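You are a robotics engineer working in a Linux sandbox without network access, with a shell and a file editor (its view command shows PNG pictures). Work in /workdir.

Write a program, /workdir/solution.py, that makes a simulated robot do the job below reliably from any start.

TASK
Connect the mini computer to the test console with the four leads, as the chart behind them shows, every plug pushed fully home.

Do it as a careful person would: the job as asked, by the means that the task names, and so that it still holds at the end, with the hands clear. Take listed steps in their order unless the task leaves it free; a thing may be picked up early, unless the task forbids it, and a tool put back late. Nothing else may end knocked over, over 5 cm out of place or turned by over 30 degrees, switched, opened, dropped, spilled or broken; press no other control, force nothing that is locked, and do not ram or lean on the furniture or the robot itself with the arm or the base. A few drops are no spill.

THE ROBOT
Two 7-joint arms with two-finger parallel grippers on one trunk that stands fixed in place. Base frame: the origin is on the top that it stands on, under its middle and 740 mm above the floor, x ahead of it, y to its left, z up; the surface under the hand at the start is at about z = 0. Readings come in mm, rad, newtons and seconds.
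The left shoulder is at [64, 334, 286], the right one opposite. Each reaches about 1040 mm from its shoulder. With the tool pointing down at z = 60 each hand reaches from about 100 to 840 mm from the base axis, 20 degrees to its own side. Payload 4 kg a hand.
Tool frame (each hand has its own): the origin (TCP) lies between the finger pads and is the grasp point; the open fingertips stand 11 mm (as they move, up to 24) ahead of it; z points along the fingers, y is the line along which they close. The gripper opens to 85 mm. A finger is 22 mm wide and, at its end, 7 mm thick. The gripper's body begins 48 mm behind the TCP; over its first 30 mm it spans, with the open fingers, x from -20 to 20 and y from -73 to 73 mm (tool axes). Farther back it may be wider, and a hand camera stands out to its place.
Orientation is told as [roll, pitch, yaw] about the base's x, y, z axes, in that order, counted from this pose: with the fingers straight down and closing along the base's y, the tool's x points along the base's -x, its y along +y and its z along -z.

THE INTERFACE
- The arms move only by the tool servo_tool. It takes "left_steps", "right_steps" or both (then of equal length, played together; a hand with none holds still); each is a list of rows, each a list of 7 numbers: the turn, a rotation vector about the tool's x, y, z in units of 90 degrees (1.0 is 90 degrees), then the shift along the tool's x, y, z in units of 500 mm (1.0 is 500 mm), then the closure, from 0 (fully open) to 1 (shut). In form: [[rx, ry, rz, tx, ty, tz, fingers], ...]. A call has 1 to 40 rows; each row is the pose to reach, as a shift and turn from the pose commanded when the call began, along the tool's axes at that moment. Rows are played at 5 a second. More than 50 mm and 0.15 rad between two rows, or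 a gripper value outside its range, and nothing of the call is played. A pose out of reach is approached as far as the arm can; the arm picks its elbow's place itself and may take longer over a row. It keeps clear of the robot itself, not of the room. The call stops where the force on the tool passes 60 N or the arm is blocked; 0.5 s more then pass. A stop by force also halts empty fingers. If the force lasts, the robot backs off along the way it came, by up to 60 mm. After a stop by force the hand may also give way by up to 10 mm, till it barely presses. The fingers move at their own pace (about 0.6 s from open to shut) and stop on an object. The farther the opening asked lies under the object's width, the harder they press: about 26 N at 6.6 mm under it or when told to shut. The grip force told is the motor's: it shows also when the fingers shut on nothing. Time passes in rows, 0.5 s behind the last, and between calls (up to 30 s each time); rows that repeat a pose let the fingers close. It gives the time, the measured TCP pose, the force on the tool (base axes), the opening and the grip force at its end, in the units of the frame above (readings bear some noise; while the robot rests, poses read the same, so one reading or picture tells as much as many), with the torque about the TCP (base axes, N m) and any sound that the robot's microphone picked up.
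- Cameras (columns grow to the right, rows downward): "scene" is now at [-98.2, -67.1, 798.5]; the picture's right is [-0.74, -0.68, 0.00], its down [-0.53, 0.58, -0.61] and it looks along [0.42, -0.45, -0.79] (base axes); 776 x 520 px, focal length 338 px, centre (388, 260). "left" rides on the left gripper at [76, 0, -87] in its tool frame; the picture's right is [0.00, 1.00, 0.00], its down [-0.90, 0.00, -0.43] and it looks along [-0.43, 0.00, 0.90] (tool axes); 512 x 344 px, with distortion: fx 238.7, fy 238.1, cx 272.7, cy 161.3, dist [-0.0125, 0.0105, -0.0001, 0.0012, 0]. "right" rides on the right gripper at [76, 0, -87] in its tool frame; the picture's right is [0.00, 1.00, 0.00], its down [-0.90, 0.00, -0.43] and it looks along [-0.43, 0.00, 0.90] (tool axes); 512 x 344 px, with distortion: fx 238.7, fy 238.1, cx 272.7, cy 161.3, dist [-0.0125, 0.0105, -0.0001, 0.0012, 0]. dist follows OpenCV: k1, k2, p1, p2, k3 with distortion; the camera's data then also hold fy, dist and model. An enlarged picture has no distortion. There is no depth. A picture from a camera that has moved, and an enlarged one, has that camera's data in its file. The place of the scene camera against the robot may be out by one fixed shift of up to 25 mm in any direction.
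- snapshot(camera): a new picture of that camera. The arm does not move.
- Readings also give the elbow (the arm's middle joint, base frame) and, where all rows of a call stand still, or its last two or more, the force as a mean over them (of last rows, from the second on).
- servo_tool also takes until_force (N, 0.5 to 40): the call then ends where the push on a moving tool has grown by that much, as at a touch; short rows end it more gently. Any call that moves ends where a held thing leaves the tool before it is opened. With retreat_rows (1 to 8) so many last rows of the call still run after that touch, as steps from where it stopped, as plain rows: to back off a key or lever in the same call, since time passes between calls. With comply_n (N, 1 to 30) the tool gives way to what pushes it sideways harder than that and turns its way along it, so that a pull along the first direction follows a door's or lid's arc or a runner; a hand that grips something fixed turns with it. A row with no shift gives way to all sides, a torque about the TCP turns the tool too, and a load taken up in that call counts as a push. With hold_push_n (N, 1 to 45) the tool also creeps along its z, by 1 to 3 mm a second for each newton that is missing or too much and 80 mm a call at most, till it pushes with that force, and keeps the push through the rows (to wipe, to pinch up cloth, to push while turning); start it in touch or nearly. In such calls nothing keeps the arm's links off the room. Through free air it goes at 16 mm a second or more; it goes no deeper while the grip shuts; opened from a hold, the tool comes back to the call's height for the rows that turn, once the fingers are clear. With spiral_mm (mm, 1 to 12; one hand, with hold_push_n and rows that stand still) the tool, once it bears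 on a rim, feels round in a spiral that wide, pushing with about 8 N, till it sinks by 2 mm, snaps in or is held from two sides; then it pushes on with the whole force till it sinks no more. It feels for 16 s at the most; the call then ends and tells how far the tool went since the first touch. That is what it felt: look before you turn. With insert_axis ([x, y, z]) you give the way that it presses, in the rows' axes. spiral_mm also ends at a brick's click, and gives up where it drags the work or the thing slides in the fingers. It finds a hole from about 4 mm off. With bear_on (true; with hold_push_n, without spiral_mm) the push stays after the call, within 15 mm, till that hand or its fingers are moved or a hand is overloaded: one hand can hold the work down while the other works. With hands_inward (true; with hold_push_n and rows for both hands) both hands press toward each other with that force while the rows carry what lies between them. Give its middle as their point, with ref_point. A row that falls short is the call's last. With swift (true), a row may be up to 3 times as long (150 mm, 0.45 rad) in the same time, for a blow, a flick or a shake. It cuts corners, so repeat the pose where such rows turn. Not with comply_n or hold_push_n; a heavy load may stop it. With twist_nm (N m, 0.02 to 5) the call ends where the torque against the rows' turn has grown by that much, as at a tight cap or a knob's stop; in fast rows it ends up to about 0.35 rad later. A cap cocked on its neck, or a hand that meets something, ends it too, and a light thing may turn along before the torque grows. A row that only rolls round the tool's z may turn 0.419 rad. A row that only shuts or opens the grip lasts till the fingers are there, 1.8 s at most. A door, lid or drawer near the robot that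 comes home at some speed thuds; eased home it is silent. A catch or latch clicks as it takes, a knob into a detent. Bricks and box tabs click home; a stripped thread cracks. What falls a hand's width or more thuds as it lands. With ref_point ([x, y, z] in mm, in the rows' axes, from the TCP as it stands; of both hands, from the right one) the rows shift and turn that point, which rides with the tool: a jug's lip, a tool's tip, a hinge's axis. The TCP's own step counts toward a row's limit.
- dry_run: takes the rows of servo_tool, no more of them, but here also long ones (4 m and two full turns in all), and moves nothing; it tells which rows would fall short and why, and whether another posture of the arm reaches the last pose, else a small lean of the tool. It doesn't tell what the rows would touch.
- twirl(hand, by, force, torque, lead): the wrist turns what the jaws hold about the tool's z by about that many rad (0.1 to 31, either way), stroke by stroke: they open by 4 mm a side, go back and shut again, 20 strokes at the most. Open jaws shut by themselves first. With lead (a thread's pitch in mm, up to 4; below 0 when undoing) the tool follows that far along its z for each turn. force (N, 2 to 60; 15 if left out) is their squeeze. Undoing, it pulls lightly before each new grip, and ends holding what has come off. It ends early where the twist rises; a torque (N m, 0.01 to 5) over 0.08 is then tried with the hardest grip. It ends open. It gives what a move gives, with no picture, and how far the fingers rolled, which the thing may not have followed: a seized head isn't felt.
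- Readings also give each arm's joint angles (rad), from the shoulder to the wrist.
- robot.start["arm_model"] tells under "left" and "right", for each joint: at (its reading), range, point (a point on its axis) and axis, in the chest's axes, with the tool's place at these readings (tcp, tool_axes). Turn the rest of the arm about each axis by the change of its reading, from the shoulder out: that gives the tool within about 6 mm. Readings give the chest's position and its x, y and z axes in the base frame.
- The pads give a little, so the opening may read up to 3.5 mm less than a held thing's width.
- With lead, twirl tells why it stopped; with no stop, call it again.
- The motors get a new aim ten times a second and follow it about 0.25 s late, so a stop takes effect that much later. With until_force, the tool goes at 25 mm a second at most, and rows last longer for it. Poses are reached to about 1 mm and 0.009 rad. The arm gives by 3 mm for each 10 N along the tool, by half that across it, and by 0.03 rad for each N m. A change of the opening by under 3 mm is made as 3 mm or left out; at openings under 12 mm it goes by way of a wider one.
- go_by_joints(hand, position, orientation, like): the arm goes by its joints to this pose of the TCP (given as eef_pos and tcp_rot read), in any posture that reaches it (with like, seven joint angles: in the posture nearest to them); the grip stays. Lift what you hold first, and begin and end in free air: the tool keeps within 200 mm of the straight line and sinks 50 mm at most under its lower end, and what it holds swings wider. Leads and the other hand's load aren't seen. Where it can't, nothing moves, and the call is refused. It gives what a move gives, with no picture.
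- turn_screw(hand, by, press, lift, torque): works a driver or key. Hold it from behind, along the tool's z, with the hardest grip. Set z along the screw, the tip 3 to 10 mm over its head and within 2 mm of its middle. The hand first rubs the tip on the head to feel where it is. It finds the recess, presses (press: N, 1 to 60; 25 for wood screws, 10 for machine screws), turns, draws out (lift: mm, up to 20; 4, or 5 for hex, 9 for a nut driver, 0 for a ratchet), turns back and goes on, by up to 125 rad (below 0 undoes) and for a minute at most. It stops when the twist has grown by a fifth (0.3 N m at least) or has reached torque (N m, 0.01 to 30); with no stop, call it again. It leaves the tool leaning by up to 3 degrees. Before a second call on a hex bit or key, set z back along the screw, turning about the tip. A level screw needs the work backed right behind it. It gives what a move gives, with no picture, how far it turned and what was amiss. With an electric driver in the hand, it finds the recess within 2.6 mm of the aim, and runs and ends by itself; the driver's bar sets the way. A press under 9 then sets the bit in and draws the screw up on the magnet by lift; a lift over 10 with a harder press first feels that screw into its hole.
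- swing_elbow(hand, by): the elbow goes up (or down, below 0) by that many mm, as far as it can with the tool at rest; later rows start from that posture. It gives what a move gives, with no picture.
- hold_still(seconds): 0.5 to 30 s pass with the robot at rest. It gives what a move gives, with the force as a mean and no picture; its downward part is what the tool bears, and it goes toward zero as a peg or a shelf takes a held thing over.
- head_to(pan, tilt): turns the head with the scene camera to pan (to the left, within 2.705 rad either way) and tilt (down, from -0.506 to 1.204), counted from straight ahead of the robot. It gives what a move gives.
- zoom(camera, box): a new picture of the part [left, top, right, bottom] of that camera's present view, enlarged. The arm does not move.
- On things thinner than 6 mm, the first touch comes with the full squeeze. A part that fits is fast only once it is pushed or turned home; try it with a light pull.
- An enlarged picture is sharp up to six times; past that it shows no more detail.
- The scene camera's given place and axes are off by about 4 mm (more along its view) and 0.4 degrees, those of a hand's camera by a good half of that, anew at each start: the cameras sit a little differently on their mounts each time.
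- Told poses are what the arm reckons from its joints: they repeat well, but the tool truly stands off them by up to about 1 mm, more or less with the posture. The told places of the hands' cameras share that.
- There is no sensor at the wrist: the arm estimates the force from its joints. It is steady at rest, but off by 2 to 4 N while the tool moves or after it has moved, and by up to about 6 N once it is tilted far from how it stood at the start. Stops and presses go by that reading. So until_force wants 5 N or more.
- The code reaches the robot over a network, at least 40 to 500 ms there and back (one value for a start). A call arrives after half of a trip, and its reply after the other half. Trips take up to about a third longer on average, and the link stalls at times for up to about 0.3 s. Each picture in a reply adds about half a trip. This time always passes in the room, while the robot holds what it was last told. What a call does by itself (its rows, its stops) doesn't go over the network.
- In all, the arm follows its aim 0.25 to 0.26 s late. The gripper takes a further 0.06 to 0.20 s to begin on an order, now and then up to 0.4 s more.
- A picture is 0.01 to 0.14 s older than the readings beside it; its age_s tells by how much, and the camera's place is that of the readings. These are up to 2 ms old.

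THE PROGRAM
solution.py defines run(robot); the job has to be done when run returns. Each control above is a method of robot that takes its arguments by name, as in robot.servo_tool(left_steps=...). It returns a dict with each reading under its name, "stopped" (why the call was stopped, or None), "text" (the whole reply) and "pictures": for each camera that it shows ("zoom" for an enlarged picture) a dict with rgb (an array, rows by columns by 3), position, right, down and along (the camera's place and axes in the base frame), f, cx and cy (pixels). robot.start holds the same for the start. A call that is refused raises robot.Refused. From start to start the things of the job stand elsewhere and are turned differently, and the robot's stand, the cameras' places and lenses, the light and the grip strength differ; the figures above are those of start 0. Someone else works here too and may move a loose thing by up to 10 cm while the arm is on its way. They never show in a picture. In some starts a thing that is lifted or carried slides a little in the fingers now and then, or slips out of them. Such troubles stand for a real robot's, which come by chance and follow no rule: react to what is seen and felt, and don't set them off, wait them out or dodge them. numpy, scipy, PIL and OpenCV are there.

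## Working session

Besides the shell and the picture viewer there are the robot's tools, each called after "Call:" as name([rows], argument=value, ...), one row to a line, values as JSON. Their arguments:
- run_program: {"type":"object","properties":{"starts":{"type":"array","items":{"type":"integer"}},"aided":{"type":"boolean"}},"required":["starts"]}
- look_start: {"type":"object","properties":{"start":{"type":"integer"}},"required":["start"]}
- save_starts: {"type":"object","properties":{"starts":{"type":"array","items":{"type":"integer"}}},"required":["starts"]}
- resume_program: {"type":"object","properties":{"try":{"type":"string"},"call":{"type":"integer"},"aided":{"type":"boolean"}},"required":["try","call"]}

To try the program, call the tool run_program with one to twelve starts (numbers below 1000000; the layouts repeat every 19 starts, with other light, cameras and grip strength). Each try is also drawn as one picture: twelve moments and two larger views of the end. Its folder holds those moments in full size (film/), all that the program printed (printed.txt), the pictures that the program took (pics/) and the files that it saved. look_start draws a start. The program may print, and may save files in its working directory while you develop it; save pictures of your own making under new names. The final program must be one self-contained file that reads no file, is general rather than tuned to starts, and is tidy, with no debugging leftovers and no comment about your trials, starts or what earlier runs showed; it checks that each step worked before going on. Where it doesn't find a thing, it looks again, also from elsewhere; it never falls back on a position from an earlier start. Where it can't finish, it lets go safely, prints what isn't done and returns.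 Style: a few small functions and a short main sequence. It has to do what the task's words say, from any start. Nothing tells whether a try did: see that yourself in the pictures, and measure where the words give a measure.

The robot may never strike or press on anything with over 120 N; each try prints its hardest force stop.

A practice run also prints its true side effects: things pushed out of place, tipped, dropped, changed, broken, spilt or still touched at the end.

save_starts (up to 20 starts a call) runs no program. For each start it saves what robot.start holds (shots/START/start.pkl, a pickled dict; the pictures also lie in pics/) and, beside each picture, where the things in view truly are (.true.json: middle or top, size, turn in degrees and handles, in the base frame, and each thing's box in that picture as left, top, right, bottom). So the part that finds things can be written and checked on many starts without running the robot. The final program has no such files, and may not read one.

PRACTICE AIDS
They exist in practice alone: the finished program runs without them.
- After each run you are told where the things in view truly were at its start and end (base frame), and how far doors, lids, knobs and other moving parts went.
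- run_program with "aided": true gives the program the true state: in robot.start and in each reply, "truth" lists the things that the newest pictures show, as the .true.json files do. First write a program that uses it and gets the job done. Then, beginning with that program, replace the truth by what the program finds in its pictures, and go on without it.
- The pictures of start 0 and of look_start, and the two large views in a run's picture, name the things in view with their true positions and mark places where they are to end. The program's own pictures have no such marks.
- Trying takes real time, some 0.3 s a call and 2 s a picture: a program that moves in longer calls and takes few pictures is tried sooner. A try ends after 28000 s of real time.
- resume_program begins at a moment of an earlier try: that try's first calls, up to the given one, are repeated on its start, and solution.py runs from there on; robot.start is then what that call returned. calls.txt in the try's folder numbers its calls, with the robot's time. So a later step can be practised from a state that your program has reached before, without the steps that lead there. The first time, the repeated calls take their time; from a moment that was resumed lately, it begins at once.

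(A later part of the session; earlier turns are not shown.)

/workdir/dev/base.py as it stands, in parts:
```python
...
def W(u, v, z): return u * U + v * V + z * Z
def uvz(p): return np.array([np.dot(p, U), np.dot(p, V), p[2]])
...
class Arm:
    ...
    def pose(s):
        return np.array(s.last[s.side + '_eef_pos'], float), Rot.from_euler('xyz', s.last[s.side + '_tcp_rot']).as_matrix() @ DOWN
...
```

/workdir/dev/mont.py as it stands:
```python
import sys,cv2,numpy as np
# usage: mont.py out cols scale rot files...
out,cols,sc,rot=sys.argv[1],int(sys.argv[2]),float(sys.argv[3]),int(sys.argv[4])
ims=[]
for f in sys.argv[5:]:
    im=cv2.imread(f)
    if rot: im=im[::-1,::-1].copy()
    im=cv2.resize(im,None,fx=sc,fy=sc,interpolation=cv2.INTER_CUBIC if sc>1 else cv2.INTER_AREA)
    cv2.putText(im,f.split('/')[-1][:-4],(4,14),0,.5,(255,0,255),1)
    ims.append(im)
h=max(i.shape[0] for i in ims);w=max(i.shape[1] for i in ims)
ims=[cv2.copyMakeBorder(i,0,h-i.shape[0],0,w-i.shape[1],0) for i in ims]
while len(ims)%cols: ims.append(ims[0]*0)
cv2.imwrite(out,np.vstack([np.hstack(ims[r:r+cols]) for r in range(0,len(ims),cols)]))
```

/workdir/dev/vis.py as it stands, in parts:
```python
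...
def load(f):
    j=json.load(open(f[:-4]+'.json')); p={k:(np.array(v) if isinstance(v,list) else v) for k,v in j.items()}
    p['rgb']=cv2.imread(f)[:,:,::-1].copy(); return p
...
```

```bash
cd /workdir; cat > dev/t3.py <<'EOF'
import sys; sys.path.insert(0,'/workdir/dev')
from base import *
import json,glob
for s in range(19):
    S=pickle.load(open(f'/workdir/shots/{s}/start.pkl','rb'))
    T={}
    L=[]
    for f in glob.glob(f'/workdir/shots/{s}/pics/*.true.json'):
        j=json.load(open(f)); j=j if isinstance(j,list) else j.get('things',j)
        for t in j: T[(t['name'],tuple(t['centre']))]=t
    T=list(T.values()); g=lambda n:[t for t in T if t['name']==n]
    tub=g('white washing tub')
    mid=uvz(np.array(tub[0]['centre']))+[312,-232,0] if tub else np.zeros(3)
    out=f"{s:2d} mid {mid[0]:.0f},{mid[1]:.0f} hand {np.round(uvz(np.array(S['right_eef_pos']))-[mid[0],mid[1],0])} pan {S['head pan, tilt'][0]:.2f}"
    for n in ('mini computer','test console'):
        for t in g(n): out+=f" | {np.round(uvz(np.array(t['centre']))[:2]-mid[:2]-[0,65])} {t['yaw']+45:.0f}"
    for c in ('white','black'):
        out+=' '+c[0]+':'+' '.join(f"{np.round(uvz(np.array(t['centre']))[:2]-mid[:2]).astype(int)}" for t in sorted(g(c+' plug'),key=lambda t:uvz(t['centre'])[0]))
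    print(out)
EOF
python3 dev/t3.py; python3 dev/mont.py pics/a.png 4 0.85 1 runs/007_start3/pics/{097,103,116,122,135,141,154,160,210,216,225,231}_zoom.png $(ls runs/007_start3/pics/0[0-7]*zoom.png | head -8)
```

```text
 0 mid 545,30 hand [  73. -138.  386.] pan -0.83 | [-103.  -22.] 1 | [107.   0.] 0 w:[-163  -57] [190 -54] b:[-176 -124] [ 177 -152]
 1 mid 645,30 hand [-44. -81. 396.] pan -1.00 | [-106.   -1.] 0 | [106.  -1.] 0 w:[-188  -44] [164 -81] b:[-191 -131] [ 162 -131]
 2 mid 645,30 hand [-20. -86. 378.] pan -0.63 | [-106.   -1.] 0 | [106.  -1.] 0 w:[-183  -50] [170 -44] b:[-189 -113] [162 -78]
 3 mid 595,30 hand [  20. -150.  387.] pan -0.89 | [-106.    0.] 0 | [107.   0.] 0 w:[-174  -88] [179 -78] b:[-191 -125] [ 162 -133]
 4 mid 595,-20 hand [ -73. -414.  339.] pan -0.94 | [-106.    0.] 0 w:[-194  -64] [159 -54] b:[-167 -207] [ 156 -123]
 5 mid 645,30 hand [ -66. -376.  331.] pan -0.93 | [-98. -20.] -1 w:[-174  -71] [179 -76] b:[-178 -160] [ 175 -145]
 6 mid 595,-20 hand [ -73. -415.  383.] pan -0.66 w:[-190  -85] [162 -63] b:[-179 -161] [ 174 -139]
 7 mid 595,-20 hand [ 26. -68. 401.] pan -1.03 | [-106.    0.] 0 | [107. -14.] -5 w:[-188  -49] [165 -73] b:[-171 -136] [ 182 -129]
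 8 mid 595,-20 hand [  18. -501.  296.] pan -0.67 w:[-195  -71] [156 -45] b:[-188 -177] [ 165 -151]
 9 mid 645,30 hand [-19. -59. 384.] pan -0.71 | [-106.   -1.] 0 | [102. -10.] -3 w:[-183  -78] [169 -47] b:[-183 -119] [169 -96]
10 mid 645,30 hand [ -25. -126.  371.] pan -0.89 | [-106.   -1.] 0 | [106.  -1.] 0 w:[-192  -89] [160 -70] b:[-194 -127] [ 160 -119]
11 mid 645,30 hand [ -24. -112.  350.] pan -0.79 | [-106.   -1.] 0 | [106.  -1.] 0 w:[-168  -86] [184 -56] b:[-171 -118] [182 -90]
12 mid 595,-20 hand [  -8. -331.  393.] pan -0.71 w:[-157  -84] [189 -99] b:[-171 -129] [172 -45]
13 mid 595,-20 hand [ -73. -415.  393.] pan -1.03 w:[-171 -100] [181 -81] b:[-188 -155] [ 165 -180]
14 mid 645,30 hand [ -24. -115.  335.] pan -0.99 | [-106.   -1.] 0 | [107. -18.] -5 w:[-165  -68] [187 -96] b:[-169 -130] [ 184 -147]
15 mid 595,-20 hand [ -72. -415.  312.] pan -0.92 | [-106.    0.] 0 w:[-192  -71] [160 -78] b:[-183 -166] [ 168 -119]
16 mid 595,30 hand [  76. -164.  341.] pan -0.93 | [-106.    0.] 0 | [107.   0.] 0 w:[-178  -47] [174 -30] b:[-191 -129] [161 -93]
17 mid 645,30 hand [  70. -121.  311.] pan -0.93 | [-106.   -1.] 0 | [106.  -1.] 0 w:[-173  -31] [179 -45] b:[-175 -114] [ 179 -120]
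18 mid 645,30 hand [-18. -52. 390.] pan -0.64 | [-106.   -1.] 0 | [108. -13.] -4 w:[-180  -88] [170 -51] b:[-183 -119] [ 171 -138]
```

View /workdir/pics/a.png

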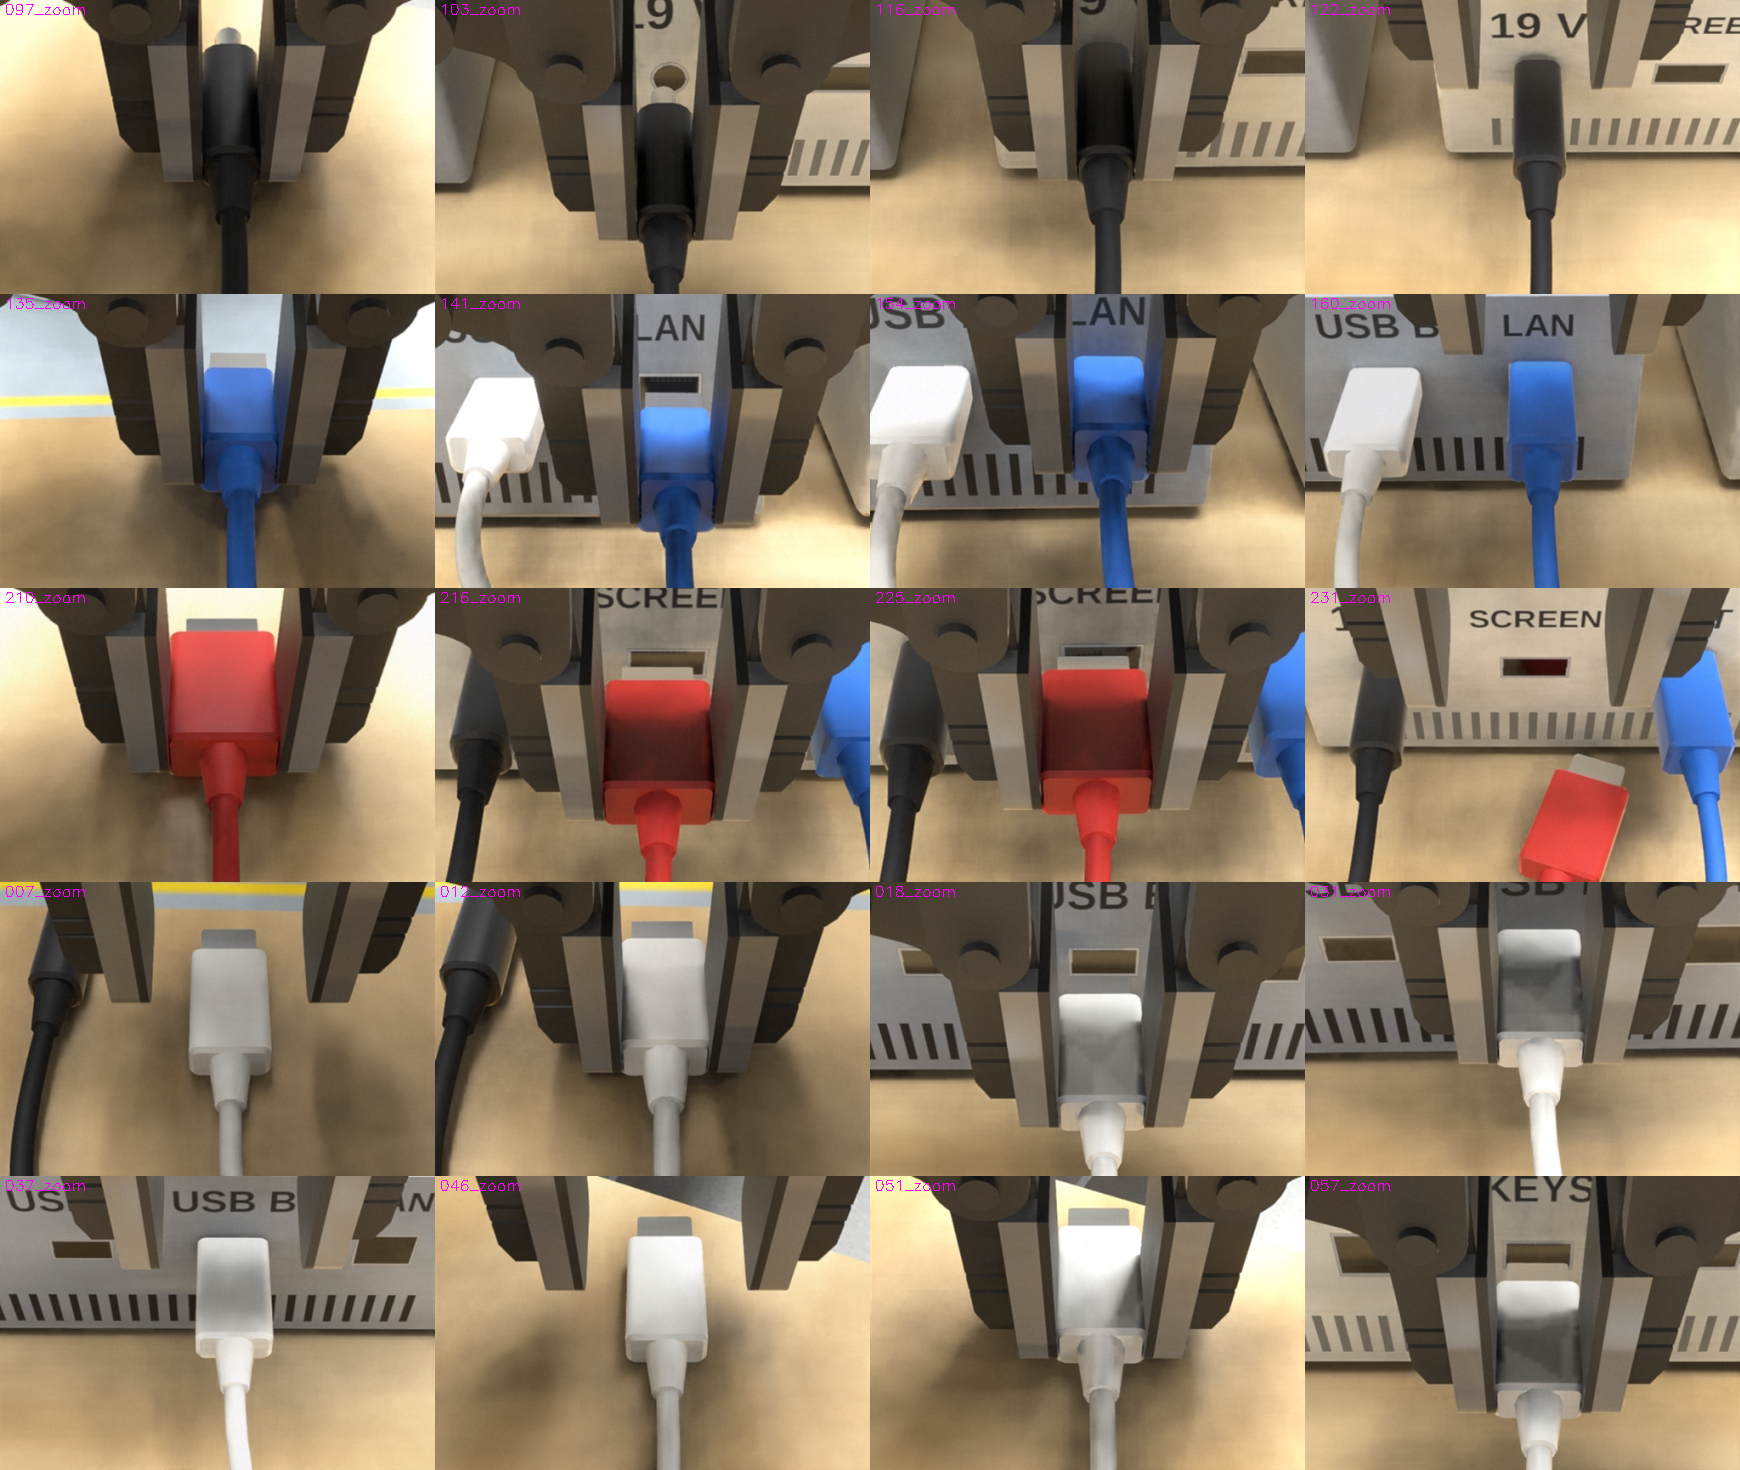

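```bash
cd /workdir; cat > dev/v1.py <<'EOF'
import cv2, numpy as np
from scipy.optimize import minimize
from scipy.spatial.transform import Rotation as Rot
UP = np.array([0.0, 0.0, 1.0])
HOLES = {'black': (6.7, 6.7), 'red': (15.3, 5.7), 'white': (13.3, 5.7), 'blue': (13.0, 9.2)}
KINDS = {'computer': ('black', 'red', 'white', 'white', 'blue'), 'console': ('black', 'red', 'blue', 'white', 'white')}
def heading(yaw):
    return np.array([np.cos(np.radians(yaw)), np.sin(np.radians(yaw)), 0.0])
class Picture:
    def __init__(self, rgb, eye, axes, f, cx, cy):
        self.rgb, self.eye, self.f = rgb.astype(np.float32), eye, f
        self.matrix = np.array([[f, 0, cx - 0.5], [0, f, cy - 0.5], [0, 0, 1]]) @ axes.T
    def pixels(self, points):
        p = (points - self.eye) @ self.matrix.T
        return p[..., :2] / p[..., 2:]
    def flatten(self, image, corner, across, down, size):
        warp = self.matrix @ np.column_stack([across, down, corner - self.eye])
        return cv2.warpPerspective(image, warp, size, flags=cv2.INTER_LINEAR | cv2.WARP_INVERSE_MAP)
    def ink(self, near, width=9):
        grey = cv2.GaussianBlur(self.rgb.mean(2), (0, 0), 0.6)
        k = int(width * self.f / np.linalg.norm(near - self.eye)) | 1
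        paper = cv2.morphologyEx(grey, cv2.MORPH_CLOSE, np.ones((k, k), np.uint8))
        return (paper - grey) / (paper + 25)
def P(d): return Picture(d['rgb'], d['position'], np.column_stack([d[k] for k in ('right', 'down', 'along')]), d['f'], d['cx'], d['cy'])
def pattern(name):
    big = np.zeros((1120, 3600), np.uint8)
    shapes = [(x, 14, 2.2, 11) for x in range(-80, 81, 5)] + [(35 * k - 70, 36, *HOLES[c]) for k, c in enumerate(KINDS[name])]
    for x, z, w, h in shapes:
        shape = ((20 * (x + 90) + 4.5, 20 * (60 - z) + 4.5), (20 * w, 20 * h), 0)
        if w == h: cv2.ellipse(big, shape, 255, -1)
        else: cv2.fillConvexPoly(big, np.rint(cv2.boxPoints(shape)).astype(int), 255)
    return cv2.GaussianBlur(cv2.resize(big, (360, 112), interpolation=cv2.INTER_AREA) / np.float32(255), (0, 0), 0.8)
def front(pic, image, pose, margin=0):
    right = heading(pose[3] - 90)
    return pic.flatten(image, pose[:3] - (90 + margin) * right + (60 + margin) * UP, right / 2, -UP / 2, (360 + 4 * margin, 112 + 4 * margin))
def likeness(a, b):
    a, b = a - a.mean(), b - b.mean()
    return float((a * b).sum() / np.sqrt((a * a).sum() * (b * b).sum() + 1e-9))
def polish(score, start, steps):
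    simplex = np.vstack([np.zeros(len(steps)), np.diag(steps)])
    best = minimize(lambda d: -score(start + d), simplex[0], method='Nelder-Mead', options=dict(initial_simplex=simplex, xatol=0.02, fatol=1e-4))
    return -best.fun, start + best.x
def fit_face(pic, pose, pat):
    ink = pic.ink(pose[:3]); tries = []
    for depth in (-6, -3, 0, 3, 6):
        for turn in (-2, 0, 2):
            guess = pose + np.r_[depth * heading(pose[3]), turn]
            _, score, _, (x, y) = cv2.minMaxLoc(cv2.matchTemplate(front(pic, ink, guess, 12), pat, cv2.TM_CCOEFF_NORMED))
            tries.append((score, guess + np.r_[(x / 2 - 12) * heading(guess[3] - 90) + (12 - y / 2) * UP, 0]))
    return polish(lambda q: likeness(front(pic, ink, q), pat), max(tries, key=lambda t: t[0])[1], [0.7, 0.7, 0.7, 0.7])
def vent_rows(pic, centre, yaw):
    ink = pic.ink(centre)
    comb = np.cos(np.arange(-165, 166) * np.pi / 5, dtype=np.float32) * np.ones((5, 1), np.float32)
    tries = []
    for a in yaw + np.arange(-24, 25, 1.5):
        right, ahead = heading(a - 90), heading(a)
        corner = centre - 200 * right - 130 * ahead + 14 * UP
        plan = pic.flatten(ink, corner, right / 2, ahead / 2, (800, 520))
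        _, score, _, (x, y) = cv2.minMaxLoc(cv2.matchTemplate(plan, comb, cv2.TM_CCORR))
        tries.append((score / 800, np.r_[corner + (x + 165) / 2 * right + (y + 2) / 2 * ahead - 14 * UP, a]))
    return max(tries, key=lambda t: t[0])
EOF
cat > dev/t4.py <<'EOF'
import sys; sys.path.insert(0,'/workdir/dev')
from base import U,V,Z,W,uvz
from v1 import *
import pickle,glob,time
np.set_printoptions(precision=2, suppress=True, linewidth=160)
Ds={f.split('start')[1].split('/')[0]:pickle.load(open(f,'rb')) for f in sorted(glob.glob('/workdir/runs/008_*/data.pkl'))}
def tface(T,n):
    t=[t for t in T if t['name'].endswith(n)][0]; y=t['yaw']+90
    return np.r_[(np.array(t['centre'])-65*heading(y))*[1,1,0],y]
def d4(a,b): return np.r_[uvz(a[:3]-b[:3]),a[3]-b[3]]
if __name__=='__main__':
  ims=[]
  for s,D in Ds.items():
    for k,n in enumerate(('computer','console')):
        tr=tface(D['wide']['truth'],n); pic=P(D['faces'][k]); t0=time.time()
        sc,g=vent_rows(pic,tr[:3]+W(20,-30,0),40); t1=time.time()
        s2,q=fit_face(pic,g,pattern(n)); s3,q3=fit_face(pic,g,pattern('computer' if k else 'console'))
        print(s,n,round(sc,3),d4(g,tr),round(s2,2),d4(q,tr),'other',round(s3,2),round(t1-t0,2),round(time.time()-t1,2))
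    row=[]
    for k in (0,5):
        n='console' if k else 'computer'; tr=tface(D['wide']['truth'],n); pic=P(D['calib'][k]); s2,q=fit_face(pic,tr,pattern(n))
        a=front(pic,pic.ink(q[:3]),q); row+=[np.dstack([a/a.max()]*3),np.dstack([a/a.max(),pattern(n),a/a.max()])]
    ims.append(np.hstack(row))
  cv2.imwrite('/workdir/pics/a.png',cv2.resize(np.clip(np.vstack(ims)*255,0,255).astype(np.uint8),None,fx=1.25,fy=1.25))
EOF
python3 dev/t4.py
```

```text
19 computer 0.268 [2.08 2.25 0.   1.5 ] 0.83 [ 2.03  2.27 -0.72  1.15] other 0.81 0.16 0.13
19 console 0.173 [ 2.32  6.66  0.   -0.5 ] 0.78 [2.02 5.32 0.54 0.78] other 0.75 0.14 0.14
21 computer 0.153 [ 0.48 -0.34  0.    1.  ] 0.8 [ 0.81 -1.77  1.06 -0.09] other 0.78 0.15 0.17
21 console 0.107 [ 1.25 -0.84  0.   -0.5 ] 0.75 [ 0.96 -1.73  0.29 -0.39] other 0.72 0.16 0.16
22 computer 0.256 [-0.99 -2.36  0.    1.  ] 0.83 [-0.83 -3.38  1.92  0.13] other 0.81 0.18 0.19
22 console 0.173 [-0.25 -1.32  0.   -0.5 ] 0.79 [-0.57 -2.55  1.34 -0.06] other 0.75 0.2 0.19
23 computer 0.266 [0.47 0.16 0.   1.  ] 0.86 [ 1.09 -2.05  3.09 -0.34] other 0.83 0.23 0.22
23 console 0.168 [ 2.75 -1.85  0.   -0.5 ] 0.79 [ 2.47 -2.76  2.42 -0.04] other 0.75 0.21 0.19
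24 computer 0.185 [2.28 1.66 0.   0.5 ] 0.82 [2.14 1.99 1.63 0.49] other 0.8 0.2 0.17
24 console 0.131 [ 2.05  4.16  0.   -1.5 ] 0.78 [1.14 1.28 3.46 0.04] other 0.75 0.19 0.18
25 computer 0.232 [-1.58  3.13  0.    1.  ] 0.84 [-1.17  1.51  0.6   0.11] other 0.81 0.16 0.15
25 console 0.16 [-0.71  3.68  0.   -0.5 ] 0.79 [-0.96  2.73 -0.15  0.02] other 0.76 0.16 0.15
27 computer 0.278 [-0.07  2.65  0.    1.  ] 0.85 [ 0.36  0.93  2.95 -0.13] other 0.82 0.16 0.18
27 console 0.175 [ 1.33  3.25  0.   -2.  ] 0.77 [ 0.94  1.28  2.73 -0.21] other 0.73 0.16 0.16
28 computer 0.253 [-0.07  2.65  0.    1.  ] 0.85 [ 0.59  0.15  3.87 -0.01] other 0.82 0.17 0.19
28 console 0.164 [ 1.74  2.21  0.   -2.  ] 0.78 [ 1.19 -0.15  4.08 -0.09] other 0.75 0.2 0.18
29 computer 0.177 [-3.12  5.1   0.    1.  ] 0.83 [-2.93  4.33 -0.29  0.08] other 0.8 0.21 0.19
29 console 0.127 [-2.69  5.7   0.   -0.5 ] 0.78 [-2.73  5.37 -1.34 -0.07] other 0.75 0.2 0.15
30 computer 0.243 [-2.57  2.61  0.    1.  ] 0.85 [-2.27  1.32  1.02  0.22] other 0.83 0.21 0.18
30 console 0.163 [-2.22  2.7   0.   -0.5 ] 0.8 [-2.12  2.61  0.5   0.1 ] other 0.77 0.24 0.15
```

View /workdir/pics/a.png

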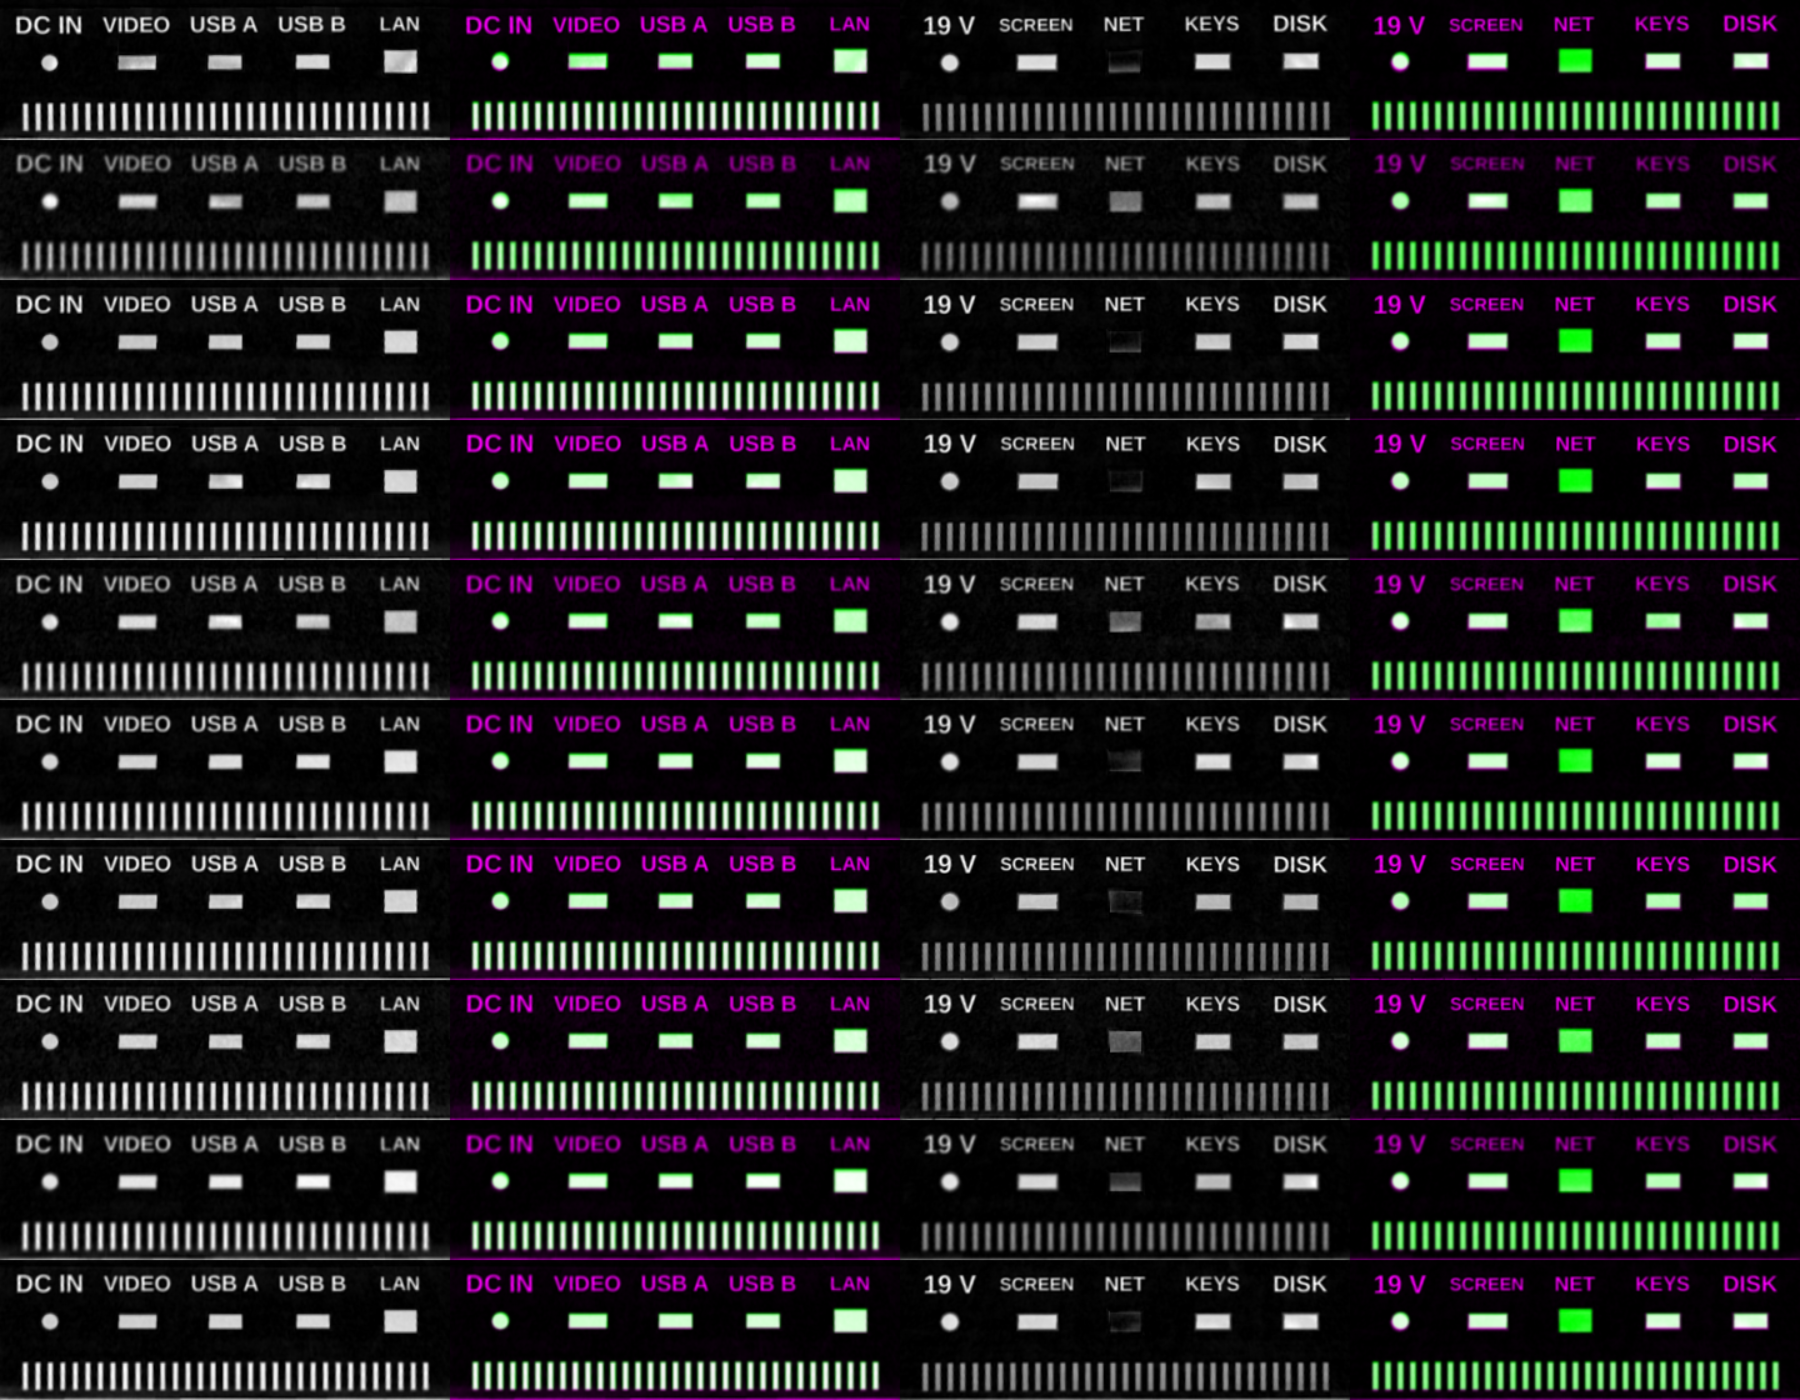

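```bash
cd /workdir; sed -i 's/width=9)/width=13)/' dev/v1.py; cat > dev/t5.py <<'EOF'
import sys; sys.path.insert(0,'/workdir/dev')
from t4 import *
from scipy.ndimage import map_coordinates
acc={}
for s,D in Ds.items():
    for k in range(6):
        n='console' if k else 'computer'; tr=tface(D['wide']['truth'],n); pic=P(D['calib'][k]); pat=pattern(n); s2,q=fit_face(pic,tr,pat)
        ink=pic.ink(q[:3])
        s3,q=polish(lambda q: likeness(front(pic,ink,q)[70:108],pat[70:108]),q,[.5]*4)
        r=heading(q[3]-90)
        g=pic.flatten(pic.rgb.mean(2),q[:3]-90*r+60*UP,r/8,-UP/8,(1440,480)); g/=np.median(g)
        e=pic.eye-q[:3]-36*UP
        acc.setdefault(k,[]).append((g,e[2]/-(e@heading(q[3]))))
ims=[]
for k,v in acc.items():
    g=np.mean([a for a,b in v],0); sl=np.mean([b for a,b in v]); ims.append(g[130:450])
    def edges(pr,scale,off):
        d=np.diff(pr); i,j=np.argmin(d),np.argmax(d)
        c=lambda i,s:(np.arange(i-3,i+4)*(s*d[i-3:i+4]).clip(0)).sum()/(s*d[i-3:i+4]).clip(0).sum()+.5
        return off+scale*c(i,-1),off+scale*c(j,1)
    o=f'{k} slope {sl:.2f} vent z '+str(np.array(edges(g[290:440,720-4:720+5].mean(1),-1/8,60-290/8)))
    for x in (-70,-35,0,35,70):
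        c=(x+90)*8
        a=edges(g[135:250,c-5:c+6].mean(1),-1/8,60-135/8); b=edges(g[190:200,c-80:c+80].mean(0),1/8,-10)
        o+=f' | z {(a[0]+a[1])/2:.2f} h {a[0]-a[1]:.1f} x {(b[0]+b[1])/2:.2f} w {b[1]-b[0]:.1f}'
    print(o)
cv2.imwrite('/workdir/pics/a.png',np.clip(np.vstack(ims[:2]+ims[2:3]+ims[5:])*170,0,255).astype(np.uint8))
EOF
python3 dev/t5.py
```

```text
0 slope 0.80 vent z [19.65  8.6 ] | z 35.94 h 6.3 x -0.18 w 6.5 | z 35.89 h 5.4 x -0.14 w 15.1 | z 35.90 h 5.6 x -0.06 w 13.3 | z 36.04 h 5.6 x -0.02 w 13.3 | z 35.93 h 9.1 x -0.06 w 13.0
1 slope 1.91 vent z [19.44  8.55] | z 35.81 h 6.5 x -0.18 w 6.5 | z 35.75 h 5.6 x -0.14 w 15.2 | z 35.57 h 9.0 x -0.06 w 13.0 | z 35.86 h 5.9 x 0.04 w 13.3 | z 35.80 h 6.0 x 0.07 w 13.3Traceback (most recent call last):
  File "/workdir/dev/t5.py", line 21, in <module>
    o=f'{k} slope {sl:.2f} vent z '+str(np.array(edges(g[290:440,720-4:720+5].mean(1),-1/8,60-290/8)))
                                                 ~~~~~^^^^^^^^^^^^^^^^^^^^^^^^^^^^^^^^^^^^^^^^^^^^^^
  File "/workdir/dev/t5.py", line 20, in edges
    return off+scale*c(i,-1),off+scale*c(j,1)
                     ~^^^^^^
  File "/workdir/dev/t5.py", line 19, in <lambda>
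    c=lambda i,s:(np.arange(i-3,i+4)*(s*d[i-3:i+4]).clip(0)).sum()/(s*d[i-3:i+4]).clip(0).sum()+.5
                  ~~~~~~~~~~~~~~~~~~^~~~~~~~~~~~~~~~~~~~~~~
ValueError: operands could not be broadcast together with shapes (7,) (6,) 
```

View /workdir/pics/a.png

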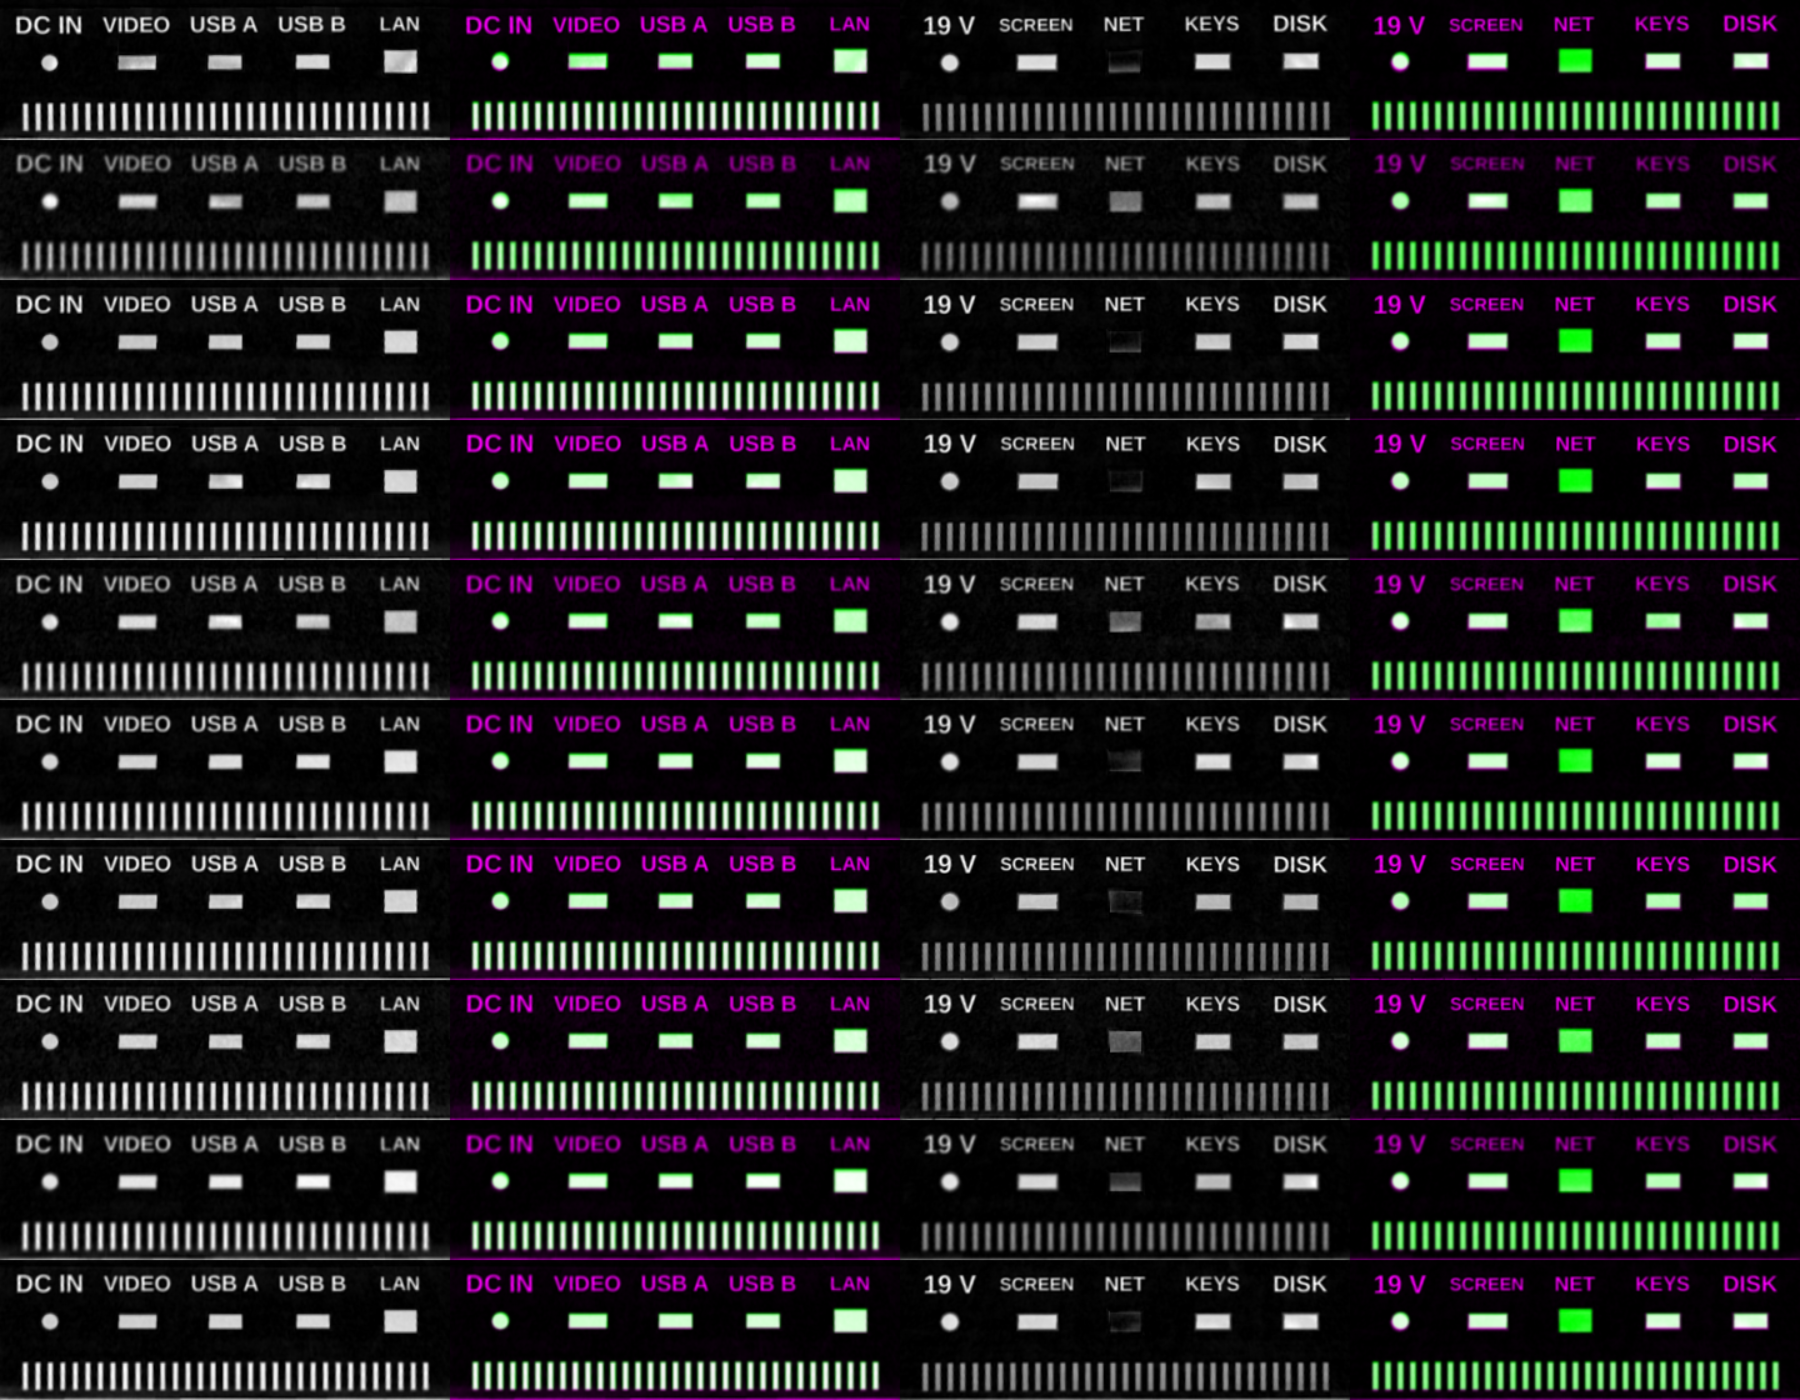

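```bash
cd /workdir; sed -i 's/(x, 14, 2.2, 11)/(x, 14.2, 2.2, 11)/' dev/v1.py; cat > dev/t6.py <<'EOF'
import sys; sys.path.insert(0,'/workdir/dev')
from t4 import *
def PC(d,x):
    p,R=d['tool']; ax=np.column_stack([d[k] for k in ('right', 'down', 'along')])
    u,_,vt=np.linalg.svd(ax); ax=u@vt
    return Picture(d['rgb'],d['position']+R@x[:3],Rot.from_rotvec(R@x[3:]).as_matrix()@ax,d['f'],d['cx'],d['cy'])
def calib(views,tr,iters=2,zw=1/0.7,verbose=False):
    x=np.zeros(6); pat=pattern('console')
    for it in range(iters):
        A=[];b=[];qs=[]
        for d in views:
            pic=PC(d,x); s,q=fit_face(pic,tr,pat); R=d['tool'][1]; qs.append(q)
            A.append(np.hstack([R,np.cross(R.T,q[:3]+20*UP-pic.eye).T,-np.eye(3)])/0.25); b.append(-q[:3]/0.25)
        A.append(np.diag([.5]*3+[230]*3+[0,0,zw])); b.append(-np.r_[x*([.5]*3+[230]*3),0,0,0])
        sol=np.linalg.lstsq(np.vstack(A),np.concatenate(b),rcond=None)[0]; x=x+sol[:6]
    return x,sol[6:],np.array(qs)
if __name__=='__main__':
  out={}
  for s,D in Ds.items():
    tr=tface(D['wide']['truth'],'console')
    x,p,qs=calib(D['calib'][1:],tr,3,0.001)
    x2,p2,_=calib(D['calib'][1:],tr,2); out[s]=x2
    tc=tface(D['wide']['truth'],'computer')
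    qc=fit_face(PC(D['calib'][0],x2),tc,pattern('computer'))[1]
    qf=fit_face(PC(D['faces'][1],x2),tr,pattern('console'))[1]
    print(s,x[:3],np.degrees(x[3:]),'err',uvz(p-tr[:3]),'sd',np.array([d4(q,tr) for q in qs]).std(0),'|z',x2[:3]-x[:3],'comp',d4(qc,tc),'far',uvz(qf[:3]-p2))
  pickle.dump(out,open('/workdir/dev/cal.pkl','wb'))
EOF
python3 dev/t6.py
```

```text
19 [ 2.    5.38 -2.51] [ 0.24 -0.07  0.07] err [-0.4   0.73  1.75] sd [0.33 0.2  0.52 0.14] |z [ 0.45 -0.02  0.52] comp [0.28 0.26 0.8  1.08] far [-0.97  2.44  2.38]
21 [-1.13  0.35  0.23] [-0.04 -0.1  -0.  ] err [-0.22 -0.68  1.17] sd [0.03 0.23 0.34 0.08] |z [ 0.3  -0.01  0.33] comp [ 0.16 -0.67  1.02 -0.28] far [ 0.47  0.93 -0.57]
22 [-2.67 -0.01  1.33] [ 0.06 -0.09  0.03] err [ 0.37 -0.4   0.3 ] sd [0.19 0.2  0.1  0.05] |z [0.06 0.04 0.09] comp [ 0.21 -0.12  0.28  0.06] far [-0.4   1.12  0.65]
23 [-0.75 -0.5   1.84] [-0.02 -0.13 -0.04] err [ 1.54 -0.84  1.37] sd [0.22 0.2  0.2  0.11] |z [0.35 0.05 0.39] comp [ 0.43 -1.21  0.75 -0.49] far [1.04 0.01 0.16]
24 [1.17 0.33 0.34] [-0.19  0.09  0.01] err [-0.41 -0.03  1.75] sd [0.1  0.14 0.21 0.06] |z [ 0.46 -0.03  0.48] comp [0.41 0.01 1.16 0.43] far [ 0.04  0.36 -0.38]
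25 [ 0.68  0.15 -1.96] [0.1  0.09 0.05] err [ 0.07 -0.42  1.39] sd [0.18 0.14 0.18 0.05] |z [ 0.39 -0.03  0.42] comp [-0.09 -0.37  1.01  0.08] far [-0.31  1.26  0.48]
27 [1.24 0.63 2.23] [-0.05 -0.16 -0.1 ] err [-0.81  0.25  0.91] sd [0.1  0.16 0.31 0.05] |z [ 0.19 -0.02  0.33] comp [-0.92 -0.04  0.72 -0.17] far [0.24 1.45 0.15]
28 [ 0.32 -1.55  4.17] [-0.29 -0.14 -0.15] err [ 0.07  0.53 -0.1 ] sd [0.26 0.28 0.25 0.07] |z [ 0.01 -0.01 -0.01] comp [-0.91  0.48 -0.1  -0.  ] far [-0.14  1.12 -0.24]
29 [ 2.8  -1.65 -2.87] [0.08 0.15 0.02] err [0.35 0.24 0.96] sd [0.05 0.08 0.14 0.04] |z [ 0.37 -0.09  0.37] comp [0.34 0.39 0.89 0.08] far [-0.77  0.97 -0.37]
30 [ 2.06  0.36 -0.76] [ 0.14 -0.04  0.05] err [-0.66 -0.21  1.72] sd [0.09 0.12 0.16 0.03] |z [ 0.45 -0.07  0.48] comp [-0.4  -0.61  1.29  0.17] far [-0.79  0.33  0.67]
```

```bash
cd /workdir; cat > dev/t7.py <<'EOF'
import sys; sys.path.insert(0,'/workdir/dev')
from t6 import *
CAL=pickle.load(open('/workdir/dev/cal.pkl','rb'))
SIZE = {'white': (16, 9, 9), 'black': (11, 11, 10), 'red': (20, 11, 9), 'blue': (14, 12, 13)}
def tplug(t):
    c=t['name'].split()[0]; w,h,nose=SIZE[c]; y=t['yaw']+90
    return c,np.r_[np.array(t['centre'])*[1,1,0]-heading(y)*nose/2+UP*h/2,y]
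if __name__=='__main__':
  st={}
  for s,D in Ds.items():
    T=D['wide']['truth']; mid=(tface(T,'console')+tface(T,'computer'))[:3]/2
    for k in (0,1):
        pic=PC(D['table'][k],CAL[s])
        wood=np.median(pic.flatten(pic.rgb,mid-130*U-240*V,U,V,(260,200)).reshape(-1,3),0)
        g=lambda p:pic.flatten(pic.rgb,p,U,V,(2,2)).reshape(-1,3).mean(0)
        st.setdefault('wood',[]).append(wood)
        for t in T:
            if 'plug' in t['name'] and ((np.array(t['centre'])-mid)@U>0)==k:
                c,q=tplug(t); st.setdefault(c,[]).append(g(q[:3]+UP*SIZE[c][1]/2)/wood)
        if k==0:
            st.setdefault('mat',[]).append(g(mid-240*U-100*V)/wood)
        else: st.setdefault('floor',[]).append(g(mid+240*U-150*V)/wood)
    for t,d in D['close']:
        c,q=tplug(t); pic=PC(d,CAL[s]); wood=np.median(pic.rgb[:150].reshape(-1,3),0)
        g=lambda p:pic.flatten(pic.rgb,p,U,V,(2,2)).reshape(-1,3).mean(0)
        st.setdefault('close '+c,[]).append(g(q[:3]+UP*SIZE[c][1]/2)/wood)
  for k,v in st.items():
    v=np.array(v); L=np.log(v); ch=np.c_[L[:,0]-L[:,1],L[:,2]-L[:,1],L[:,1]]
    print(f'{k:12s}',v.min(0),v.max(0),' R-G,B-G,G',ch.min(0),ch.max(0))
EOF
python3 dev/t7.py
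```

```text
wood         [186.   160.47 121.25] [251.04 214.74 157.53]  R-G,B-G,G [ 0.09 -0.34  5.08] [ 0.17 -0.2   5.37]
black        [0.24 0.27 0.36] [0.4  0.46 0.62]  R-G,B-G,G [-0.16  0.24 -1.31] [-0.08  0.31 -0.78]
red          [0.88 0.36 0.44] [1.13 0.61 0.79]  R-G,B-G,G [ 0.5   0.21 -1.03] [ 0.93  0.27 -0.49]
white        [1.02 1.19 1.57] [1.23 1.41 1.96]  R-G,B-G,G [-0.17  0.2   0.17] [-0.09  0.33  0.34]
blue         [0.26 0.56 1.32] [0.52 0.83 1.7 ]  R-G,B-G,G [-0.77  0.67 -0.58] [-0.47  0.87 -0.19]
mat          [0.71 0.87 1.18] [0.9  1.08 1.44]  R-G,B-G,G [-0.21  0.29 -0.14] [-0.18  0.32  0.07]
floor        [0.54 0.62 0.8 ] [0.62 0.72 0.94]  R-G,B-G,G [-0.17  0.24 -0.47] [-0.13  0.27 -0.32]
close black  [0.2  0.27 0.38] [0.47 0.55 0.73]  R-G,B-G,G [-0.33  0.24 -1.3 ] [-0.12  0.33 -0.59]
close red    [0.79 0.27 0.35] [1.2  0.72 0.92]  R-G,B-G,G [ 0.51  0.16 -1.3 ] [ 1.11  0.27 -0.33]
close white  [1.01 1.16 1.43] [1.51 1.74 2.21]  R-G,B-G,G [-0.15  0.18  0.14] [-0.09  0.27  0.55]
close blue   [0.39 0.69 1.34] [0.47 0.8  1.68]  R-G,B-G,G [-0.62  0.65 -0.38] [-0.5   0.79 -0.23]
```

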